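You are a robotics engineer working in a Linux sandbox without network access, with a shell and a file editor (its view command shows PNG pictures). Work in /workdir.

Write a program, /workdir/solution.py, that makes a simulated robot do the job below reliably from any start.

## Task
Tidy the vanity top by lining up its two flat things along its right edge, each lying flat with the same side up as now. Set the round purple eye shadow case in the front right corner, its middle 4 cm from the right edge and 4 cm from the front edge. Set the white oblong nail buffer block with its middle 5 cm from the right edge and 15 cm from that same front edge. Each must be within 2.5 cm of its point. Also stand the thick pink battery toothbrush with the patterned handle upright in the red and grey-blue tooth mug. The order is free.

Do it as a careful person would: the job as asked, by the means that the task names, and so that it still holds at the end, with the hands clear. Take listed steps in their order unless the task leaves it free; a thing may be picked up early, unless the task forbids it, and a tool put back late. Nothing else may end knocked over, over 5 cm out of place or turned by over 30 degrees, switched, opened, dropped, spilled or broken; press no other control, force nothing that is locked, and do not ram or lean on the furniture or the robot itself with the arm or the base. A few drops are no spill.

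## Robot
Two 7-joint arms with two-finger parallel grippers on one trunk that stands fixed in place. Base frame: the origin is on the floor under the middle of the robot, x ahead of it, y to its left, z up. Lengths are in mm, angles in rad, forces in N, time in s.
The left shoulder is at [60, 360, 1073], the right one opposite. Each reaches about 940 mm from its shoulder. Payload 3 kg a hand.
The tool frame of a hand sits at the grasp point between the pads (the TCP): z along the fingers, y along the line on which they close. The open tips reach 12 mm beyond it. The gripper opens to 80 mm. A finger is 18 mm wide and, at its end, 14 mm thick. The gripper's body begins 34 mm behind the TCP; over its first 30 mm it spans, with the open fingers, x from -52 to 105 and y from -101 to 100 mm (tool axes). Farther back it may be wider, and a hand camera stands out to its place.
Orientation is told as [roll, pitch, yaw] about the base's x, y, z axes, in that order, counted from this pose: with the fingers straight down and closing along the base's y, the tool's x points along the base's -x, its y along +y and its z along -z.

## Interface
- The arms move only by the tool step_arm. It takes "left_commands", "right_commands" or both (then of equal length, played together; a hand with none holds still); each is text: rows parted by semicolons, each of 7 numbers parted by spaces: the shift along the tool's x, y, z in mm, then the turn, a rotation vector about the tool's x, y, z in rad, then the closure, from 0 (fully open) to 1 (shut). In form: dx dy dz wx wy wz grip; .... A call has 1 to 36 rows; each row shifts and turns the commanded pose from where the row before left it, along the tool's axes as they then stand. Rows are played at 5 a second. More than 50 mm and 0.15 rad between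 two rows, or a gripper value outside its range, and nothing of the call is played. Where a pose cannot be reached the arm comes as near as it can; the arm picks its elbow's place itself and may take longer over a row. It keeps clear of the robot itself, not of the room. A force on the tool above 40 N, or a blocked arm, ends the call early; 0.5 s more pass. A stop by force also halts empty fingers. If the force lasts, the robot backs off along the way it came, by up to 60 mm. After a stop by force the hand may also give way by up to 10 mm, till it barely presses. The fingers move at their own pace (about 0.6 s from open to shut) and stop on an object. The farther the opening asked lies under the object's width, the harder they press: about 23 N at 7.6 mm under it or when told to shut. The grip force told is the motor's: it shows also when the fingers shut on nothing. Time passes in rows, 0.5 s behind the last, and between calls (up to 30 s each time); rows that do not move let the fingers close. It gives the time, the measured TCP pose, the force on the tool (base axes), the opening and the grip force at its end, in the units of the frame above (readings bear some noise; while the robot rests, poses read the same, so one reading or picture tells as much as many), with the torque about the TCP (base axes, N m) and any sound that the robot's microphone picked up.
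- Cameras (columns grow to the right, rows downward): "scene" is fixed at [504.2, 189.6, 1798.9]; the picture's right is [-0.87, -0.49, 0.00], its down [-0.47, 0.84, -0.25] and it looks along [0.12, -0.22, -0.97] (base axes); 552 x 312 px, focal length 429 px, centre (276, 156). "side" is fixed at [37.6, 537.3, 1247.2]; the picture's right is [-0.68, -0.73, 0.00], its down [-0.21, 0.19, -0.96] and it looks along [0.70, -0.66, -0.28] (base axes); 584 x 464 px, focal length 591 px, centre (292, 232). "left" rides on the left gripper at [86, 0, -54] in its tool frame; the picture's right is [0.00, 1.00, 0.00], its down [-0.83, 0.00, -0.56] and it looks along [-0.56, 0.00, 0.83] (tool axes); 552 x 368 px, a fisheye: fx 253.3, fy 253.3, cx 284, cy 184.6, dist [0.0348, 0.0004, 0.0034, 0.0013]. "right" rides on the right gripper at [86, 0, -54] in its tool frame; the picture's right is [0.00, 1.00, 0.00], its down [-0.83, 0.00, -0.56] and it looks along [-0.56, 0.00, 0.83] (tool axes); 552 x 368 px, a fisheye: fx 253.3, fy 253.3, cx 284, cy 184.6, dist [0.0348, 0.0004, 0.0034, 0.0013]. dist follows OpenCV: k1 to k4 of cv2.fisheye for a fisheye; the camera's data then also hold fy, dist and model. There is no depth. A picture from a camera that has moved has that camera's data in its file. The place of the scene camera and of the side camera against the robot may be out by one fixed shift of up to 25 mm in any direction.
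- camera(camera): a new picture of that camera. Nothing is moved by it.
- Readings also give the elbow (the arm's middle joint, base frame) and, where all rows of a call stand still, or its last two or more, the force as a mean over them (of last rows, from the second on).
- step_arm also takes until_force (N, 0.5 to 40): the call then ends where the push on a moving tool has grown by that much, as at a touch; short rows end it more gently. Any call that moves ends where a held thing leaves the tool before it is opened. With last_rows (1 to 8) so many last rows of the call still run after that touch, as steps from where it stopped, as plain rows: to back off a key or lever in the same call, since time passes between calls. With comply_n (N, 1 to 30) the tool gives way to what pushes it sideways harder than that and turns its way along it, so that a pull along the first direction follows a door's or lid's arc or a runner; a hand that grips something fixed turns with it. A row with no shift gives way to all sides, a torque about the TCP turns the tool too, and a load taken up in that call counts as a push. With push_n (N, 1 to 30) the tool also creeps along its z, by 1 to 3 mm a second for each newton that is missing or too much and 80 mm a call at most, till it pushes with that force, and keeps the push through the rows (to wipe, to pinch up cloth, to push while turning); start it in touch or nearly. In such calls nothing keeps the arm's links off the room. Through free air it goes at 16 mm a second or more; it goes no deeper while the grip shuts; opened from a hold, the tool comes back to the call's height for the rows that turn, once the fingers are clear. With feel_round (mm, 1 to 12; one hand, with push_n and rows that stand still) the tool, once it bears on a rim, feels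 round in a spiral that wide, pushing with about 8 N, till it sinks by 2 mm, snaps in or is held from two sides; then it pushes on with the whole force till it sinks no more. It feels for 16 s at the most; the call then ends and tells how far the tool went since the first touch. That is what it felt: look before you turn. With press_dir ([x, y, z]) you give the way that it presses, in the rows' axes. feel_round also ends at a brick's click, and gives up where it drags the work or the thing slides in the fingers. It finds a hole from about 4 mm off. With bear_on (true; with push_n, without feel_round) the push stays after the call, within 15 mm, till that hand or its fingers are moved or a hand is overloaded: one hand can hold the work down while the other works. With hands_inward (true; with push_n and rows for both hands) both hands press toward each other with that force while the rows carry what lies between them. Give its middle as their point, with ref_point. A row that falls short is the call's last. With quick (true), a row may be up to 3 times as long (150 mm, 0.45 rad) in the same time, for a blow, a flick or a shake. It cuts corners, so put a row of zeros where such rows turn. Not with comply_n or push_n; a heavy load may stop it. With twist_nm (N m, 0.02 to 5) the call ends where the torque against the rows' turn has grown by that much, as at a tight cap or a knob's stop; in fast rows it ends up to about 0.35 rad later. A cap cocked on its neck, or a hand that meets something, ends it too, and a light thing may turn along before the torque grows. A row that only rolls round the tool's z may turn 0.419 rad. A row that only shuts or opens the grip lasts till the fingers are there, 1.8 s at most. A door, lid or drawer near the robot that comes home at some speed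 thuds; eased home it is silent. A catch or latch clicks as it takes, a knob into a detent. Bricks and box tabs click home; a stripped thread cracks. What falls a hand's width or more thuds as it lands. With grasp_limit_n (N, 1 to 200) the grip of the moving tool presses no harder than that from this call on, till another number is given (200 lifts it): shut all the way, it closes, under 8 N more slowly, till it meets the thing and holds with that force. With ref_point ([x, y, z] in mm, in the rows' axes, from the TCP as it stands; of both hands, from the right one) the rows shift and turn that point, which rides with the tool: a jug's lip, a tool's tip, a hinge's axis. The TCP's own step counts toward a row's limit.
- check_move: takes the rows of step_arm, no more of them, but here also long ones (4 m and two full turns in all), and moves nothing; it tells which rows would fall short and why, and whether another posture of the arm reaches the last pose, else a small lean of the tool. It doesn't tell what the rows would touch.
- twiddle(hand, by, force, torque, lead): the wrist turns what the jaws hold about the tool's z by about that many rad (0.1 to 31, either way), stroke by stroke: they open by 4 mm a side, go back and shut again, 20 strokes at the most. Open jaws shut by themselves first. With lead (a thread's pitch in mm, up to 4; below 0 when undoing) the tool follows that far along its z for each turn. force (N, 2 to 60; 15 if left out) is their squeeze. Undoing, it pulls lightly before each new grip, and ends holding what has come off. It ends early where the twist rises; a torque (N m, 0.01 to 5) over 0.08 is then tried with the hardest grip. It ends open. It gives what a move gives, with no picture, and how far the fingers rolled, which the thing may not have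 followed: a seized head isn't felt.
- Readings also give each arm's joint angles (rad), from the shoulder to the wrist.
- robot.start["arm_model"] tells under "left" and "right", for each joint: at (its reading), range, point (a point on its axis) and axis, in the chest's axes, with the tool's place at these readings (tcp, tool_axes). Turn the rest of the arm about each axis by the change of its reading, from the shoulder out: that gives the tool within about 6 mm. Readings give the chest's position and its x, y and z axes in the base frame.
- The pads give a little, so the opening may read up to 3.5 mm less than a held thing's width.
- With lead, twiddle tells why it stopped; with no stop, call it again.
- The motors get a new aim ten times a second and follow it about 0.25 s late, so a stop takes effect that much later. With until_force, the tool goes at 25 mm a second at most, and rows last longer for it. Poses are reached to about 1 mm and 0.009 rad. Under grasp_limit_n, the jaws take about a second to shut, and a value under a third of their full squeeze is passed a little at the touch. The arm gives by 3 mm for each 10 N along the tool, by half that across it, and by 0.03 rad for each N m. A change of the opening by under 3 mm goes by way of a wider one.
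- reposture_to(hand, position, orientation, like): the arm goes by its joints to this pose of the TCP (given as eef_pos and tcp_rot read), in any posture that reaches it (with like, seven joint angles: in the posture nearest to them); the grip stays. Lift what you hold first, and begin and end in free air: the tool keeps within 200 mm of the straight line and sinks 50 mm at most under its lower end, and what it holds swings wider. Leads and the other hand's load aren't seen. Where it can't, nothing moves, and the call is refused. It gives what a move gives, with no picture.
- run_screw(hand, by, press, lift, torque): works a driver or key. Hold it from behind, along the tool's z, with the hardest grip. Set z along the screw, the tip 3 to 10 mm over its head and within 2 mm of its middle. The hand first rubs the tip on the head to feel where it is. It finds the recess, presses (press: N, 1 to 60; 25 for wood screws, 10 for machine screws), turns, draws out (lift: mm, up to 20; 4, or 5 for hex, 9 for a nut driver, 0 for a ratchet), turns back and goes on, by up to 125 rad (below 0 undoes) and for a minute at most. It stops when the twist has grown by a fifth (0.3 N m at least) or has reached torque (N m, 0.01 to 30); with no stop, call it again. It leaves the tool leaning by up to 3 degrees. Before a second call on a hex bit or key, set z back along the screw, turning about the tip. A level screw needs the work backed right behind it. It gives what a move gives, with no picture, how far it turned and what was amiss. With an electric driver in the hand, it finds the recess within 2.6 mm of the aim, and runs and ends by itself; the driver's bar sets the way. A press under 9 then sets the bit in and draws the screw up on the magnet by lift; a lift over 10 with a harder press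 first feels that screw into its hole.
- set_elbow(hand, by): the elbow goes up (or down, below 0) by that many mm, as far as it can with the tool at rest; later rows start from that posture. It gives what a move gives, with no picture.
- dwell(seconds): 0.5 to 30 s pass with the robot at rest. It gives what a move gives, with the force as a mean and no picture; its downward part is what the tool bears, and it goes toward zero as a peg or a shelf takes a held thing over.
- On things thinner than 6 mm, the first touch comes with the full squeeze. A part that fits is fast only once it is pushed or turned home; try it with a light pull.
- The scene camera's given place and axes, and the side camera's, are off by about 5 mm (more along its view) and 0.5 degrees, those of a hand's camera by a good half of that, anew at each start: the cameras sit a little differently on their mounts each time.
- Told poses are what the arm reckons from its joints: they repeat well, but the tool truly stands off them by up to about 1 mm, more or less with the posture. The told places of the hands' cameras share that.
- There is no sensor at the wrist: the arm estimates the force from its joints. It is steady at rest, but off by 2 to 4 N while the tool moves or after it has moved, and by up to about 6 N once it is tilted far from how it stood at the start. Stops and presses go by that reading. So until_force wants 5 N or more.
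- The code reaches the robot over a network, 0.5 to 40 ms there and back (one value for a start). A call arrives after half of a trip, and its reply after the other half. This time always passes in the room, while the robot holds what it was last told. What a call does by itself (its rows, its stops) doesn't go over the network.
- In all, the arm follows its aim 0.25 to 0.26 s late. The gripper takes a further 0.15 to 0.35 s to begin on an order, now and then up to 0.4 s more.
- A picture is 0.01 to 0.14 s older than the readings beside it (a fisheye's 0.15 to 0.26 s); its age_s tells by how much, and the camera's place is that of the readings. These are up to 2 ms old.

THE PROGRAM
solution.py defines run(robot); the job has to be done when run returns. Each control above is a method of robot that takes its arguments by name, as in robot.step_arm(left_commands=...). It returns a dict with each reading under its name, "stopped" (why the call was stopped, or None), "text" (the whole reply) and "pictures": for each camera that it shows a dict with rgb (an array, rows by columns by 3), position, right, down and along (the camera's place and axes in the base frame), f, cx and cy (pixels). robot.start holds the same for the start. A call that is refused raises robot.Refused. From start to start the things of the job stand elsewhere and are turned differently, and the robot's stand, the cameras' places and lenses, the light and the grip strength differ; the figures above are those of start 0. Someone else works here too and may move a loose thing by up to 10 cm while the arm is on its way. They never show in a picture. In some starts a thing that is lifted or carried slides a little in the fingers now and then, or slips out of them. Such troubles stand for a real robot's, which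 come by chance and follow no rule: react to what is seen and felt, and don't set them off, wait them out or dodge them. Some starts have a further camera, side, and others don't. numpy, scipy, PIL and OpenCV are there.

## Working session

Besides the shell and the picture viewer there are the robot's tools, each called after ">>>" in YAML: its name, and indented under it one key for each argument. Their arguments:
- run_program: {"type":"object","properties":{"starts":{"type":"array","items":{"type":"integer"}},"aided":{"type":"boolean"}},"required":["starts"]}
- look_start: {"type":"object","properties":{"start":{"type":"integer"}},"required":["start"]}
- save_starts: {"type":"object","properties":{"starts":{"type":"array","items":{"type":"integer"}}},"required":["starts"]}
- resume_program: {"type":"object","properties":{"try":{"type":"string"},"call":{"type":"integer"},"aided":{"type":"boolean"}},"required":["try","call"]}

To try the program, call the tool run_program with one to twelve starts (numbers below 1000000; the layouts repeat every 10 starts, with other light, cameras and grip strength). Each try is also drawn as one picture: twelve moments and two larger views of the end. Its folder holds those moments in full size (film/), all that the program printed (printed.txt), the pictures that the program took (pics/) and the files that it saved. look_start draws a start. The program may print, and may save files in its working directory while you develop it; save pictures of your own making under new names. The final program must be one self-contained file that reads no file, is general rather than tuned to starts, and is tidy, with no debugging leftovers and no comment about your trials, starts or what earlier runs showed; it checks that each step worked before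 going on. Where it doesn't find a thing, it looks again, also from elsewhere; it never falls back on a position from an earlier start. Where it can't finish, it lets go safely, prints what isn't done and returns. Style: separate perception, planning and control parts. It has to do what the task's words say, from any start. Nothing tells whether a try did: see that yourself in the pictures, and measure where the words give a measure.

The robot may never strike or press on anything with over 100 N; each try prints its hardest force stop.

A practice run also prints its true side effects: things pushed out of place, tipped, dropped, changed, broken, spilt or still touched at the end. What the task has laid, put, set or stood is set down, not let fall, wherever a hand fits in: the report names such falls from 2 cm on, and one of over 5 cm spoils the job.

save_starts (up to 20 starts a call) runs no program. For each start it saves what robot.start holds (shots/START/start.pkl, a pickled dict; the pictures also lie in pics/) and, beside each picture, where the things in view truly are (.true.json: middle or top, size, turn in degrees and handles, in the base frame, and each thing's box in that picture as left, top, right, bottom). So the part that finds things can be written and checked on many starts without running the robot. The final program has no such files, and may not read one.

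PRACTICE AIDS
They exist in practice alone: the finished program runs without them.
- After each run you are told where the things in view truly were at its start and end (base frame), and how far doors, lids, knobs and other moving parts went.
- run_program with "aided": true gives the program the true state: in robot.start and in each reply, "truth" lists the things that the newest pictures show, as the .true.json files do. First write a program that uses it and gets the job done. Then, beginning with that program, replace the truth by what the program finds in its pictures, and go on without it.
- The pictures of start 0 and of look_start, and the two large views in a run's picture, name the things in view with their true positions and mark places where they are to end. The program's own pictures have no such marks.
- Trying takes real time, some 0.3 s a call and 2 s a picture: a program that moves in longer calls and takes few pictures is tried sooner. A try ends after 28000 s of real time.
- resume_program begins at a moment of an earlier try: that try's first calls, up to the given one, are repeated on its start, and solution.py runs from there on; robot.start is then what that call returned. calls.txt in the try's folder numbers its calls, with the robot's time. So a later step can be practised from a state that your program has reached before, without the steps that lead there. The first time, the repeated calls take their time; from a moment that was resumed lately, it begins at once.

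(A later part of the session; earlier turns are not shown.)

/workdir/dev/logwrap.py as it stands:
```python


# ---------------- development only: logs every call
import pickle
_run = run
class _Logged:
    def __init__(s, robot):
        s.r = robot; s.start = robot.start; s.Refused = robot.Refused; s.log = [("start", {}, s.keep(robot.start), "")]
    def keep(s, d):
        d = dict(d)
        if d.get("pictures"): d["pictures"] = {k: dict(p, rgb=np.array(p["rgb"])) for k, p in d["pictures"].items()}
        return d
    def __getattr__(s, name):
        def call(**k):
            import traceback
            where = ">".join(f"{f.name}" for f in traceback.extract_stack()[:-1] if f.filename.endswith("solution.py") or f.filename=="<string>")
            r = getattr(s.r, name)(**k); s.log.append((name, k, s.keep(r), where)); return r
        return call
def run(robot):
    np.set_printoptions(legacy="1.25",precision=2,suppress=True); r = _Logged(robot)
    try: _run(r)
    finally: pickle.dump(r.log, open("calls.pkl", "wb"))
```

>>> run_program:
  starts: [10,12,16,17]
  aided: true

```text
start 10: the program ran to its end; ended at 332 s after 247 calls; force stops 0; side effects: kid brush green was pushed out of place; picture: runs/012_start10/film.png
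truly, at the start (base frame, mm): nail buffer middle [577.0, 76.0, 838.0], turned -90.0 degrees; vanity right top top [650.0, 0.0, 830.0], turned -90.0 degrees; eye shadow case middle [638.0, 37.0, 835.0], turned -12.0 degrees; battery toothbrush middle [856.0, 157.0, 919.0], turned -90.0 degrees; tooth mug middle [839.0, 78.0, 893.0], turned -90.0 degrees; lotion bottle pump middle [717.0, -326.0, 993.0], slid to -0.0 (shut 0.0, open 13.0); lotion bottle pump middle [816.0, -318.0, 1033.0], slid to -0.0 (shut 0.0, open 13.0); mouth rinse bottle flip lid middle [804.0, -41.0, 1000.0], turned to -0.0 degrees (shut 0.0, open 150.0); toothbrush middle [760.0, -42.0, 938.0], turned -141.0 degrees; deodorant can cap middle [674.0, -448.0, 961.0], turned -80.0 degrees; toothbrush middle [752.0, -25.0, 938.0], turned -165.0 degrees; toothbrush middle [773.0, -53.0, 938.0], turned -122.0 degrees; toothbrush middle [751.0, -8.0, 938.0], turned 175.0 degrees; toothbrush middle [756.0, 9.0, 938.0], turned 153.0 degrees; deodorant can cap middle [668.0, -362.0, 856.0], turned -90.0 degrees; lotion bottle middle [724.0, -328.0, 866.0], turned -105.0 degrees
truly, at the end (base frame, mm): nail buffer middle [674.0, -59.0, 838.0], turned -179.0 degrees; vanity right top top [650.0, 0.0, 830.0], turned -90.0 degrees; eye shadow case middle [564.0, -70.0, 835.0], turned -12.0 degrees; battery toothbrush middle [855.0, 154.0, 919.0], turned -92.0 degrees; tooth mug middle [839.0, 78.0, 893.0], turned -90.0 degrees; toothbrush middle [753.0, 2.0, 938.0], turned 173.0 degrees; toothbrush middle [751.0, -8.0, 938.0], turned 176.0 degrees; battery toothbrush middle [756.0, 54.0, 912.0], turned -85.0 degrees; toothbrush middle [752.0, -25.0, 938.0], turned -165.0 degrees; toothbrush middle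 [822.0, 28.0, 938.0], turned 60.0 degrees; toothpaste tube middle [786.0, 18.0, 920.0], turned -10.0 degrees; toothbrush middle [760.0, -42.0, 938.0], turned -141.0 degrees; mouth rinse bottle flip lid middle [804.0, -41.0, 1000.0], turned to -0.0 degrees (shut 0.0, open 150.0); toothbrush middle [773.0, -53.0, 938.0], turned -123.0 degrees; toothpaste tube middle [830.0, -7.0, 938.0], turned -85.0 degrees; mouth rinse bottle middle [804.0, -41.0, 917.0], turned -90.0 degrees
truly, parts that move: lotion bottle pump slides from 0 (shut) to 13 (open) mm: -0 at the start, -0 to -0 on the way, -0 at the end; mouth rinse bottle flip lid turns from 0 (shut) to 150 (open) degrees: -0 at the start, -0 to -0 on the way, -0 at the end; eye shadow case lid turns from 0 (shut) to 125 (open) degrees: -0 at the start, -0 to -0 on the way, -0 at the end; washbasin tap lever turns from 0 (shut) to 28 (open) degrees: -0 at the start, -0 to -0 on the way, -0 at the end; hand lotion bottle pump slides from 0 (shut) to 13 (open) mm: -0 at the start, -0 to -0 on the way, -0 at the end
5 264.5] [0.87 0.65]
  find green brush [336.8 234.6] [0.82 0.77]
  in mug 4.7243194e-07
  find mug [317.2 185.6] [0.72 1.  ]
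  find brush [334.6 264.5] [0.88 1.  ]
  find green brush [336.1 234.4] [0.87 1.  ]
  in mug 0.0
  follow brush [1.4 0.8] [0.88 1.  ]
  follow mug [ 0.5 -0.5] [0.79 0.79]
  follow brush [ 3.3 -0.3] [0.84 1.  ]
  follow mug [ 4.1 -6.6] [0.58 0.77]
  held [48.8  0.4 40. ] [0.87 0.85]
  held [48.7  0.1 39.6] [0.85 0.85]
  follow mug [ 0.8 -1.9] [0.89 0.29]
Looking again: the mug is not where it was
frame [ 524.7 -111.4  830. ] 0.64
  find buffer [103.1  24.7] [0.56 0.99]
  find case [38.9 40.8] [0.75 0.94]
  find mug [315.8 186. ] [0.67 0.83]
  find brush [335.1 263.2] [0.86 0.65]
  find green brush [336.  234.5] [0.82 0.77]
  in mug 0.0
  follow buffer [ 2.3 -3. ] [0.36 1.  ]
Looking again: the buffer is not where it was
frame [ 524.8 -111.2  830. ] 0.71
  find buffer [147.5  50.8] [0.58 0.98]
  find case [39.  40.6] [0.7  0.94]
  find mug [315.8 185.5] [0.66 0.82]
  find brush [334.2 262.8] [0.88 0.65]
  find green brush [336.8 234.4] [0.82 0.76]
  in mug 4.906526e-17
  find mug [317.5 184.6] [0.74 1.  ]
  find brush [335.5 262.2] [0.88 1.  ]
  find green brush [336.5 233.5] [0.88 1.  ]
  in mug 0.0
  follow brush [1.6 0.5] [0.87 1.  ]
  follow mug [ 1.2 -0.9] [0.79 0.79]
  follow brush [2.  0.3] [0.79 1.  ]
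  follow mug [ 4.2 -6.4] [0.6  0.77]
  held [48.5  0.2 39. ] [0.88 0.85]
  held [48.2  0.1 39.9] [0.84 0.85]
  follow mug [ 0.  -0.5] [0.88 0.29]
Looking again: the mug is not where it was
frame [ 525.7 -112.   830. ] 0.81
  find buffer [147.2  51. ] [0.61 0.98]
  find case [38.5 41.1] [0.7  0.94]
  find mug [318.8 185.5] [0.55 0.82]
  find brush [334.6 261.8] [0.87 0.67]
  find green brush [229.2 166.1] [0.34 0.91]
  in mug 1.3248494e-12
  find mug [316.2 185.2] [0.64 1.  ]
  find brush [333.1 261.9] [0.89 1.  ]
  find green brush [230.  166.5] [0.34 1.  ]
  in mug 0.0
  follow brush [2.  0.2] [0.88 1.  ]
  follow mug [ 3.1 -2. ] [0.75 0.82]
  follow brush [ 2.7 -0.3] [0.88 1.  ]
  follow mug [ 4.5 -3.6] [0.47 0.77]
  held [49.1 -0.2 39.9] [0.89 0.85]
  held [48.8  0.1 40.8] [0.83 0.85]
  follow mug [ 1.6 -2.5] [0.85 0.29]
Looking again: the mug is not where it was
frame [ 524.2 -111.3  830. ] 0.6
  find buffer [149.5  51. ] [0.61 0.97]
  find case [39.2 41.1] [0.71 0.94]
  find mug [319.5 186. ] [0.54 0.82]
  find brush [332.1 261.5] [0.87 0.67]
  find green brush [229.8 166.1] [0.35 0.91]
  in mug 2.172835e-09
Not done: brush

start 12: the program ran to its end; ended at 271 s after 219 calls; force stops 0; side effects: kid brush green was pushed out of place; picture: runs/012_start12/film.png
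truly, at the start (base frame, mm): nail buffer middle [537.0, 71.0, 838.0], turned -90.0 degrees; vanity right top top [600.0, 0.0, 830.0], turned -90.0 degrees; eye shadow case middle [619.0, 79.0, 835.0], turned -70.0 degrees; battery toothbrush middle [806.0, 157.0, 919.0], turned -90.0 degrees; tooth mug middle [789.0, 78.0, 893.0], turned -90.0 degrees; lotion bottle pump middle [667.0, -326.0, 993.0], slid to -0.0 (shut 0.0, open 13.0); mouth rinse bottle flip lid middle [754.0, -41.0, 1000.0], turned to -0.0 degrees (shut 0.0, open 150.0); toothbrush middle [710.0, -41.0, 938.0], turned -141.0 degrees; toothbrush middle [702.0, -24.0, 938.0], turned -165.0 degrees; toothbrush middle [723.0, -53.0, 938.0], turned -122.0 degrees; lotion bottle pump middle [766.0, -318.0, 1033.0], slid to -0.0 (shut 0.0, open 13.0); toothbrush middle [701.0, -8.0, 938.0], turned 175.0 degrees; toothbrush middle [706.0, 9.0, 938.0], turned 153.0 degrees; toothbrush middle [788.0, -38.0, 938.0], turned -33.0 degrees; mouth rinse bottle middle [754.0, -41.0, 917.0], turned -90.0 degrees; washbasin tap lever middle [777.0, 398.0, 937.0], turned to -0.0 degrees (shut 0.0, open 28.0)
truly, at the end (base frame, mm): nail buffer middle [624.0, -61.0, 838.0], turned -180.0 degrees; vanity right top top [600.0, 0.0, 830.0], turned -90.0 degrees; eye shadow case middle [514.0, -70.0, 835.0], turned -70.0 degrees; battery toothbrush middle [809.0, 156.0, 919.0], turned -90.0 degrees; tooth mug middle [789.0, 78.0, 893.0], turned -90.0 degrees; toothbrush middle [706.0, 9.0, 938.0], turned 153.0 degrees; battery toothbrush middle [681.0, 75.0, 919.0], turned -65.0 degrees; toothbrush middle [701.0, -8.0, 938.0], turned 175.0 degrees; toothbrush middle [702.0, -24.0, 938.0], turned -165.0 degrees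; toothbrush middle [772.0, 28.0, 938.0], turned 60.0 degrees; toothbrush middle [710.0, -42.0, 938.0], turned -141.0 degrees; mouth rinse bottle flip lid middle [754.0, -41.0, 1000.0], turned to -0.0 degrees (shut 0.0, open 150.0); toothpaste tube middle [736.0, 17.0, 920.0], turned -15.0 degrees; toothbrush middle [723.0, -53.0, 938.0], turned -123.0 degrees; toothpaste tube middle [780.0, -7.0, 938.0], turned -85.0 degrees; mouth rinse bottle middle [754.0, -41.0, 917.0], turned -90.0 degrees
truly, parts that move: lotion bottle pump slides from 0 (shut) to 13 (open) mm: -0 at the start, -0 to -0 on the way, -0 at the end; mouth rinse bottle flip lid turns from 0 (shut) to 150 (open) degrees: -0 at the start, -0 to -0 on the way, -0 at the end; washbasin tap lever turns from 0 (shut) to 28 (open) degrees: -0 at the start, -0 to -0 on the way, -0 at the end; eye shadow case lid turns from 0 (shut) to 125 (open) degrees: -0 at the start, -0 to -0 on the way, -0 at the end; hand lotion bottle pump slides from 0 (shut) to 13 (open) mm: -0 at the start, -0 to -0 on the way, -0 at the end
34.4] [0.85 1.  ]
  in mug 0.002788607
  follow brush [3.4 0.5] [0.87 1.  ]
  follow mug [0.9 0. ] [0.78 0.82]
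  follow brush [ 4.2 -0.2] [0.87 1.  ]
  follow mug [ 4.4 -5.6] [0.49 0.8 ]
  held [48.7 -0.1 39.7] [0.9  0.85]
  held [47.7  0.2 41.7] [0.85 0.85]
  follow mug [ 1.1 -1.2] [0.89 0.29]
Looking again: the mug is not where it was
frame [ 475.  -110.9  830. ] 0.77
  find buffer [147.6  48.7] [0.61 0.95]
  find case [39.6 39.9] [0.74 0.95]
  find mug [315.8 185.2] [0.52 0.8 ]
  find brush [336.8 263.4] [0.84 0.6 ]
  find green brush [209.8 183.8] [0.89 0.84]
  in mug 1.3982999e-06
  find mug [330.6 170.4] [0.37 1.  ]
  find brush [336.  262.8] [0.88 1.  ]
  find green brush [207.4 183.8] [0.75 1.  ]
  in mug 0.00086610694
  follow brush [3.1 1.1] [0.85 1.  ]
  follow mug [-7.2  8.8] [0.65 0.83]
Looking again: the brush or the mug is not where it was
frame [ 474.8 -111.9  830. ] 0.63
  find buffer [148.  50.] [0.66 0.96]
  find case [39.6 40.8] [0.73 0.95]
  find mug [318.  186.9] [0.58 0.8 ]
  find brush [336.  264.9] [0.84 0.63]
  find green brush [209.8 184.9] [0.88 0.84]
  in mug 1.0860401e-15
  find mug [331.8 172.1] [0.34 1.  ]
  find brush [336.5 265.1] [0.89 1.  ]
  find green brush [208.2 185.5] [0.79 1.  ]
Looking again: the brush or the mug is not where it was
frame [ 474.5 -111.6  830. ] 0.63
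  find buffer [148.   49.4] [0.68 0.96]
  find case [40.2 40.2] [0.73 0.95]
  find mug [318.8 186.8] [0.58 0.8 ]
  find brush [337.2 264.9] [0.85 0.62]
  find green brush [210.6 184.9] [0.89 0.84]
  in mug 0.0
  find mug [331.4 171.8] [0.37 1.  ]
  find brush [336.6 264.6] [0.88 1.  ]
  find green brush [207.9 185.2] [0.76 1.  ]
  in mug 0.0017953906
  follow brush [3.8 0.5] [0.85 1.  ]
  follow mug [-7.3  9.4] [0.66 0.83]
Looking again: the brush or the mug is not where it was
frame [ 474. -111.  830.] 0.52
  find buffer [148.6  50. ] [0.68 0.96]
  find case [40.2 40. ] [0.73 0.95]
  find mug [318.8 186.6] [0.58 0.8 ]
  find brush [336.8 264.6] [0.84 0.62]
  find green brush [209.8 184.8] [0.87 0.84]
  in mug 0.0
  find mug [331.2 174.2] [0.33 1.  ]
  find brush [337.6 265.4] [0.89 1.  ]
  find green brush [209.4 185.8] [0.83 1.  ]
Looking again: the brush or the mug is not where it was
frame [ 473.9 -111.5  830. ] 0.52
  find buffer [148.7  49.6] [0.7  0.95]
  find case [40.9 40.4] [0.73 0.96]
  find mug [318.8 187.4] [0.58 0.8 ]
  find brush [338.2 265.5] [0.84 0.61]
  find green brush [210.4 185.5] [0.89 0.84]
  in mug 0.0032966828
Not done: brush

start 16: the program ran to its end; ended at 274 s after 264 calls; force stops 1, the hardest at 40 N; side effects: none; picture: runs/012_start16/film.png
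truly, at the start (base frame, mm): nail buffer middle [460.0, -6.0, 838.0], turned -90.0 degrees; vanity right top top [550.0, 0.0, 830.0], turned -90.0 degrees; eye shadow case middle [549.0, 95.0, 835.0], turned -109.0 degrees; battery toothbrush middle [756.0, 157.0, 919.0], turned -90.0 degrees; tooth mug middle [739.0, 78.0, 893.0], turned -90.0 degrees; washbasin tap lever middle [727.0, 398.0, 937.0], turned to -0.0 degrees (shut 0.0, open 28.0); lotion bottle pump middle [617.0, -326.0, 993.0], slid to -0.0 (shut 0.0, open 13.0); lotion bottle pump middle [716.0, -318.0, 1033.0], slid to -0.0 (shut 0.0, open 13.0); mouth rinse bottle flip lid middle [704.0, -41.0, 1000.0], turned to -0.0 degrees (shut 0.0, open 150.0); deodorant can cap middle [574.0, -448.0, 961.0], turned -80.0 degrees; toothbrush middle [656.0, 9.0, 938.0], turned 153.0 degrees; battery toothbrush middle [758.0, 127.0, 919.0], turned -90.0 degrees; toothbrush middle [660.0, -41.0, 938.0], turned -141.0 degrees; toothbrush middle [673.0, -53.0, 938.0], turned -122.0 degrees; toothbrush middle [722.0, 28.0, 938.0], turned 60.0 degrees; hair claw jaw middle [728.0, 467.0, 856.0], turned to -0.0 degrees (shut 0.0, open 50.0)
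truly, at the end (base frame, mm): nail buffer middle [576.0, -62.0, 838.0], turned -179.0 degrees; vanity right top top [550.0, 0.0, 830.0], turned -90.0 degrees; eye shadow case middle [468.0, -73.0, 835.0], turned -80.0 degrees; battery toothbrush middle [756.0, 155.0, 919.0], turned -93.0 degrees; tooth mug middle [739.0, 78.0, 893.0], turned -90.0 degrees; toothbrush middle [656.0, 9.0, 938.0], turned 153.0 degrees; toothbrush middle [651.0, -8.0, 938.0], turned 175.0 degrees; toothbrush middle [652.0, -24.0, 938.0], turned -165.0 degrees; toothbrush middle [660.0, -41.0, 938.0], turned -141.0 degrees; toothpaste tube middle [686.0, 17.0, 920.0], turned -15.0 degrees; toothbrush middle [673.0, -53.0, 938.0], turned -122.0 degrees; mouth rinse bottle flip lid middle [704.0, -41.0, 1000.0], turned to -0.0 degrees (shut 0.0, open 150.0); eye shadow case lid middle [468.0, -73.0, 843.0], turned to -0.0 degrees (shut 0.0, open 125.0); toothbrush middle [722.0, 28.0, 938.0], turned 60.0 degrees; mouth rinse bottle middle [704.0, -41.0, 917.0], turned -90.0 degrees; toothpaste tube middle [730.0, -7.0, 938.0], turned -85.0 degrees
truly, parts that move: washbasin tap lever turns from 0 (shut) to 28 (open) degrees: -0 at the start, -0 to -0 on the way, -0 at the end; lotion bottle pump slides from 0 (shut) to 13 (open) mm: -0 at the start, -0 to -0 on the way, -0 at the end; mouth rinse bottle flip lid turns from 0 (shut) to 150 (open) degrees: -0 at the start, -0 to -0 on the way, -0 at the end; hair claw jaw turns from 0 (shut) to 50 (open) degrees: -0 at the start, -0 to -0 on the way, -0 at the end; eye shadow case lid turns from 0 (shut) to 125 (open) degrees: -0 at the start, -0 to -0 on the way, -0 at the end; hand lotion bottle pump slides from 0 (shut) to 13 (open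) mm: -0 at the start, -0 to -0 on the way, -0 at the end
89.2] [0.68 0.85]
  find brush [333.  267.4] [0.84 0.7 ]
  find green brush [336.  238.6] [0.79 0.81]
  in mug 0.0
  follow buffer [-0.3 -1.1] [0.52 1.  ]
  follow buffer [ 0.6 -0.3] [0.83 1.  ]
  find mug [320.2 186.2] [0.62 1.  ]
  find brush [335.1 266.9] [0.87 1.  ]
  find green brush [335.  237.6] [0.8 1. ]
  in mug 0.0
  follow brush [2.2 0.2] [0.88 1.  ]
  follow mug [ 1.4 -0.6] [0.73 0.85]
  follow brush [ 2.  -0.5] [0.87 1.  ]
  follow mug [ 3.6 -8.4] [0.42 0.81]
Looking again: the brush or the mug is not where it was
frame [ 426.9 -113.1  830. ] 0.73
  find buffer [151.   49.2] [0.63 0.97]
  find case [43.8 37. ] [0.75 0.97]
  find mug [321.4 188.1] [0.66 0.84]
  find brush [334.6 266.4] [0.82 0.68]
  find green brush [338.9 237.5] [0.78 0.8 ]
  in mug 0.0
  find mug [336.1 192.2] [0.33 1.  ]
  find brush [336.1 265.8] [0.85 1.  ]
  find green brush [336.  236.4] [0.72 1.  ]
Looking again: the brush or the mug is not where it was
frame [ 426.5 -114.9  830. ] 0.69
  find buffer [152.1  50.3] [0.65 0.97]
  find case [44.5 37.9] [0.75 0.97]
  find mug [321.8 189.8] [0.68 0.85]
  find brush [337.2 268.9] [0.84 0.7 ]
  find green brush [339.4 239.4] [0.8  0.81]
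  in mug 0.0
  find mug [326.2 190.5] [0.38 1.  ]
  find brush [337.2 267.4] [0.87 1.  ]
  find green brush [336.8 237.9] [0.75 1.  ]
  in mug 0.0
  follow brush [1.6 0.5] [0.83 1.  ]
  follow mug [-0.9 -8.6] [0.57 0.82]
  follow brush [ 2.5 -0.2] [0.85 1.  ]
  follow mug [ 2.2 -7.2] [0.42 0.77]
Looking again: the brush's neck was missed
frame [ 426.8 -114.6  830. ] 0.58
  find buffer [151.7  50.9] [0.66 0.97]
  find case [44.1 38.4] [0.76 0.97]
  find mug [321. 190.] [0.68 0.85]
  find brush [336.2 268.1] [0.83 0.68]
  find green brush [338.2 239.8] [0.79 0.81]
  in mug 0.0
  find mug [321.5 186.5] [0.6 1. ]
  find brush [336.1 267.6] [0.87 1.  ]
  find green brush [336.2 238.6] [0.78 1.  ]
  in mug 8.145112e-37
  follow brush [ 0.3 -0.3] [0.88 1.  ]
  follow mug [ 0.8 -1.7] [0.67 0.85]
  follow brush [-0.3  1.1] [0.87 1.  ]
  follow mug [ 0.6 -6.6] [0.45 0.82]
Looking again: the brush's neck was missed
Skipping a look: the left hand has no free way
Skipping a look: the left hand stopped short (None)
Skipping a look: the left hand has no free way
Skipping a look: the left hand has no free way
Skipping a look: the left hand has no free way
Skipping a look: the left hand has no free way
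Skipping a look: the left hand has no free way
Skipping a look: the left hand has no free way
Not done: brush

start 17: the program ran to its end; ended at 246 s after 203 calls; force stops 0; side effects: none; picture: runs/012_start17/film.png
truly, at the start (base frame, mm): nail buffer middle [378.0, 488.0, 838.0], turned -45.0 degrees; vanity right top top [460.0, 530.0, 830.0], turned -45.0 degrees; eye shadow case middle [439.0, 650.0, 835.0], turned 130.0 degrees; battery toothbrush middle [494.0, 787.0, 919.0], turned -45.0 degrees; tooth mug middle [538.0, 719.0, 893.0], turned -45.0 degrees; toothbrush middle [536.0, 596.0, 938.0], turned -140.0 degrees; toothbrush middle [549.0, 585.0, 938.0], turned -120.0 degrees; toothbrush middle [528.0, 612.0, 938.0], turned -162.0 degrees; toothbrush middle [567.0, 579.0, 938.0], turned -96.0 degrees; mouth rinse bottle flip lid middle [598.0, 610.0, 1000.0], turned to -0.0 degrees (shut 0.0, open 150.0); toothbrush middle [584.0, 580.0, 938.0], turned -77.0 degrees; toothpaste tube middle [544.0, 639.0, 920.0], turned 30.0 degrees; toothbrush middle [561.0, 671.0, 938.0], turned 105.0 degrees; mouth rinse bottle middle [598.0, 610.0, 917.0], turned -45.0 degrees; eye shadow case lid middle [439.0, 650.0, 843.0], turned to -0.0 degrees (shut 0.0, open 125.0); toothbrush middle [619.0, 637.0, 938.0], turned 12.0 degrees
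truly, at the end (base frame, mm): nail buffer middle [521.0, 506.0, 838.0], turned 45.0 degrees; vanity right top top [460.0, 530.0, 830.0], turned -45.0 degrees; eye shadow case middle [450.0, 422.0, 835.0], turned 130.0 degrees; battery toothbrush middle [497.0, 787.0, 919.0], turned -47.0 degrees; tooth mug middle [538.0, 719.0, 893.0], turned -45.0 degrees; toothbrush middle [528.0, 612.0, 938.0], turned -162.0 degrees; toothbrush middle [536.0, 596.0, 938.0], turned -140.0 degrees; toothbrush middle [549.0, 585.0, 938.0], turned -120.0 degrees; toothbrush middle [561.0, 671.0, 938.0], turned 105.0 degrees; toothpaste tube middle [544.0, 639.0, 920.0], turned 30.0 degrees; toothbrush middle [567.0, 579.0, 938.0], turned -96.0 degrees; mouth rinse bottle flip lid middle [598.0, 610.0, 1000.0], turned to -0.0 degrees (shut 0.0, open 150.0); toothbrush middle [584.0, 580.0, 938.0], turned -78.0 degrees; toothpaste tube middle [592.0, 653.0, 938.0], turned -40.0 degrees; battery toothbrush middle [517.0, 767.0, 919.0], turned -44.0 degrees; mouth rinse bottle middle [598.0, 610.0, 917.0], turned -45.0 degrees
truly, parts that move: mouth rinse bottle flip lid turns from 0 (shut) to 150 (open) degrees: -0 at the start, -0 to -0 on the way, -0 at the end; eye shadow case lid turns from 0 (shut) to 125 (open) degrees: -0 at the start, -0 to -0 on the way, 0 at the end; washbasin tap lever turns from 0 (shut) to 28 (open) degrees: -0 at the start, -0 to -0 on the way, -0 at the end
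.9  0.29]
Looking again: the mug is not where it was
frame [449.8 362.2 830. ] 45.45
  find buffer [150.   49.2] [0.66 0.95]
  find case [42.2 40.8] [0.8  0.95]
  find mug [315.8 186.6] [0.64 0.82]
  find brush [336.1 263.5] [0.86 0.69]
  find green brush [338.  235.2] [0.82 0.76]
  in mug 0.0
  find mug [317.4 186.5] [0.71 1.  ]
  find brush [336.5 263.2] [0.88 1.  ]
  find green brush [335.9 235.1] [0.81 1.  ]
  in mug 0.00017953839
Looking again: there is no free grip on the brush
frame [450.4 362.5 830. ] 45.63
  find buffer [149.7  49.1] [0.66 0.96]
  find case [41.6 41.1] [0.81 0.95]
  find mug [315.8 186. ] [0.64 0.82]
  find brush [336.9 262.5] [0.84 0.68]
  find green brush [338.1 234.5] [0.82 0.75]
  in mug 0.0
  find mug [320.2 183. ] [0.63 1.  ]
  find brush [337.  262.2] [0.89 1.  ]
  find green brush [336.2 234. ] [0.83 1.  ]
  in mug 0.00019356328
Looking again: there is no free grip on the brush
frame [449.9 362.5 830. ] 45.48
  find buffer [149.7  49.1] [0.64 0.96]
  find case [42.  41.1] [0.8  0.95]
  find mug [315.8 186.5] [0.64 0.82]
  find brush [336.1 262.9] [0.84 0.67]
  find green brush [338.4 235. ] [0.83 0.74]
  in mug 0.0
  find mug [317.2 185.6] [0.72 1.  ]
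  find brush [336.9 262.5] [0.89 1.  ]
  find green brush [335.9 234.4] [0.84 1.  ]
  in mug 5.111156e-09
Looking again: there is no free grip on the brush
frame [450.6 362.5 830. ] 45.52
  find buffer [149.5  49.3] [0.64 0.96]
  find case [41.4 41.5] [0.8  0.95]
  find mug [315.8 186.8] [0.63 0.82]
  find brush [336. 263.] [0.85 0.68]
  find green brush [337.5 235.2] [0.82 0.75]
  in mug 3.276709e-35
  find mug [316.8 186.1] [0.7 1. ]
  find brush [336.2 263. ] [0.88 1.  ]
  find green brush [335.6 234.8] [0.8 1. ]
  in mug 0.00040754266
Looking again: there is no free grip on the brush
frame [450.9 362.7 830. ] 45.59
  find buffer [150.5  49.2] [0.62 0.95]
  find case [41.5 41.1] [0.79 0.95]
  find mug [315.8 186.9] [0.63 0.82]
  find brush [336.2 263.2] [0.86 0.68]
  find green brush [338.2 235.1] [0.82 0.75]
  in mug 0.0
  find mug [317.2 185.5] [0.7 1. ]
  find brush [336.1 262.5] [0.88 1.  ]
  find green brush [335.4 234.2] [0.82 1.  ]
  in mug 6.308515e-05
Looking again: there is no free grip on the brush
frame [450.5 363.  830. ] 45.48
  find buffer [149.4  49. ] [0.63 0.96]
  find case [41.4 41.1] [0.8  0.95]
  find mug [315.8 186.6] [0.65 0.82]
  find brush [335.2 263.5] [0.85 0.68]
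  find green brush [338.  235.2] [0.83 0.74]
  in mug 1.0997144e-21
Not done: brush
```

```bash
cd /workdir; ls; wc -l src/*.py dev/*.py; cat dev/build.sh; cat src/a_head.py
```

```text
dev
pics
runs
shots
solution.py
src
start0
  165 src/a_head.py
  398 src/b_perception.py
  299 src/c_plan.py
   98 src/d_control.py
  305 src/e_job.py
   18 dev/base.py
   27 dev/cam.py
   53 dev/clear.py
   42 dev/lib.py
   10 dev/logs.py
   22 dev/logwrap.py
   12 dev/mont.py
   18 dev/plantest.py
   17 dev/plantest2.py
   13 dev/settle.py
   17 dev/tab.py
  116 dev/truth_job.py
 1630 total
cd /workdir
if [ "$1" = final ]; then cat src/a_head.py src/b_perception.py src/c_plan.py src/d_control.py src/e_job.py | grep -v '# DEV$' > solution.py
else cat src/a_head.py src/b_perception.py src/c_plan.py src/d_control.py src/e_job.py dev/logwrap.py > solution.py; fi
python -c "import solution"
"""Tidy the vanity: line up the eye shadow case and the nail buffer along the
right edge, and stand the pink battery toothbrush in the tooth mug.

The file has four parts: geometry, perception, planning and control; the job
at the end puts them together.  Lengths are in mm, angles in rad.  Once the
vanity is found, all places are in its frame: the origin is the front right
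corner of the top, x points to the mirror, y to the left and z up.
"""
import copy
import itertools
from collections import namedtuple

import cv2
import numpy as np
from scipy import ndimage
from scipy.interpolate import PchipInterpolator
from scipy.spatial.transform import Rotation

# =============================================================================
# The job, and the shapes of the things in it
# =============================================================================

GOALS = {"buffer": np.array([150.0, 50.0, 0.0]), "case": np.array([40.0, 40.0, 0.0])}
SPARE_PLACES = np.array([[110.0, 150.0, 0.0], [50.0, 170.0, 0.0], [170.0, 170.0, 0.0]])

TOP_HEIGHT = 830.0
MIRROR_X = 354.0
# y and x along the front edge, up to the middle of the basin.
FRONT_EDGE = [(0, 0), (150, 0), (190, -2), (250, -25), (300, -55), (350, -90), (400, -118), (507, -134)]
BASIN_MIDDLE, BASIN_RADII = np.array([143.0, 507.0]), np.array([228.0, 274.0])

CASE_RADIUS, CASE_HEIGHT = 26.0, 16.0
BUFFER_SIZE = np.array([85.0, 26.0, 16.0])
MUG_HEIGHT, MUG_FLOOR, MUG_RIM_RADIUS, MUG_FOOT_RADIUS = 125.0, 5.0, 32.0, 26.5
BRUSH_LENGTH = 178.0
# Height above the foot and radius: handle, shoulder, neck.
BRUSH_PROFILE = np.array([[0, 12.5], [84, 12.8], [118, 3.4], [164, 2.9]])
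BRUSH_HEAD_HEIGHT, BRUSH_HEAD_RADIUS = 171.0, 7.0
PATTERN_HEIGHT = 73.5    # the handle is patterned up to here
NECK_HEIGHT = 151.0      # gripped here, the fingers stay above the mug's rim

# Boxes in the tool's frame: lowest corner, highest corner, rounding around them.
HAND_BOXES = np.array([
    [-21, -101, -105, 21, 101, -36, 0],   # body
    [-25, -105, -165, 25, 92, -105, 0],   # cable and handle
    [-52, -14, -90, -30, 14, -54, 0],     # box on its back
    [75, -14, -87, 108, 14, -52, 0],      # camera
    [21, -6, -105, 80, 6, -72, 0],        # camera's arm
    [0, 0, -260, 0, 0, -130, 46],         # wrist
], float)
FINGER_BOXES = np.array([                 # the finger on the +y side, from its pad's face
    [-9, 0, -9, 9, 14, 11, 0],
    [-9.5, 3, -15, 9.5, 17, -9, 0],
    [-10, 6, -21, 10, 21, -15, 0],
    [-10.5, 9, -36, 10.5, 26, -21, 0],
], float)
PAD_THICKNESS, PAD_TIP = 9.0, 9.5

# =============================================================================
# Geometry
# =============================================================================

UP = np.array([0.0, 0.0, 1.0])
FINGERS_DOWN = np.diag([-1.0, 1.0, -1.0])
deg = np.radians


class Pose:
    """A place p and axes R (as columns)."""

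    def __init__(self, p, R=np.eye(3)):
        self.p, self.R = np.array(p, float), R

    def __matmul__(self, inner):
        return Pose(self.place(inner.p), self.R @ inner.R)

    def place(self, points):
        """Points given in this frame, as seen from outside."""
        return np.asarray(points, float) @ self.R.T + self.p

    def local(self, points):
        """Points given from outside, as seen in this frame."""
        return (np.asarray(points, float) - self.p) @ self.R

    def inverse(self):
        return Pose(-self.p @ self.R, self.R.T)

    def shifted(self, by):
        return Pose(self.p + by, self.R)

    def backed(self, by):
        """The pose drawn back along its own z."""
        return self.shifted(-by * self.R[:, 2])

    def distance_to(self, other):
        return norm(other.p - self.p)

    def angle_to(self, other):
        return norm(Rotation.from_matrix(self.R.T @ other.R).as_rotvec())

    @property
    def yaw(self):
        return np.arctan2(self.R[1, 0], self.R[0, 0])


def norm(v):
    return np.linalg.norm(v, axis=-1)


def unit(v):
    return v / (norm(v)[..., None] + 1e-12)


def heading(angle):
    """Level unit vectors at these angles from x."""
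    return np.stack([np.cos(angle), np.sin(angle), np.zeros_like(angle)], -1)


def wrap(angle, period=2 * np.pi):
    return (angle + period / 2) % period - period / 2


def turn(vector):
    return Rotation.from_rotvec(vector).as_matrix()


def level_pose(x, y, yaw=0.0, z=0.0):
    return Pose([x, y, z], turn(UP * yaw))


def axes_along(axis):
    """The least turn that brings z onto this axis."""
    pivot = np.cross(UP, axis)
    return turn(unit(pivot) * np.arctan2(norm(pivot), axis[2]))


def hand_axes(yaw, tilt=0.0):
    """Tool axes with the fingers raised by tilt from straight down toward yaw."""
    return turn(UP * yaw) @ turn([0, -tilt, 0]) @ FINGERS_DOWN


def hand_yaw(pose):
    return np.arctan2(-pose.R[0, 1], pose.R[1, 1])


def steps(start, end, stride, angle):
    """Poses along the straight way to end, at most stride and angle apart."""
    spin = Rotation.from_matrix(start.R.T @ end.R).as_rotvec()
    count = int(np.ceil(max(start.distance_to(end) / stride, norm(spin) / angle, 1)))
    return [Pose(start.p + share * (end.p - start.p), start.R @ turn(share * spin))
            for share in np.arange(1, count + 1) / count]


def path_steps(path, stride, angle):
    return [pose for a, b in zip(path, path[1:]) for pose in steps(a, b, stride, angle)]


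def mug_radius(height):
    return np.interp(height, (0, MUG_HEIGHT), (MUG_FOOT_RADIUS, MUG_RIM_RADIUS))


def brush_radius(height):
    return np.interp(height, *BRUSH_PROFILE.T)
```

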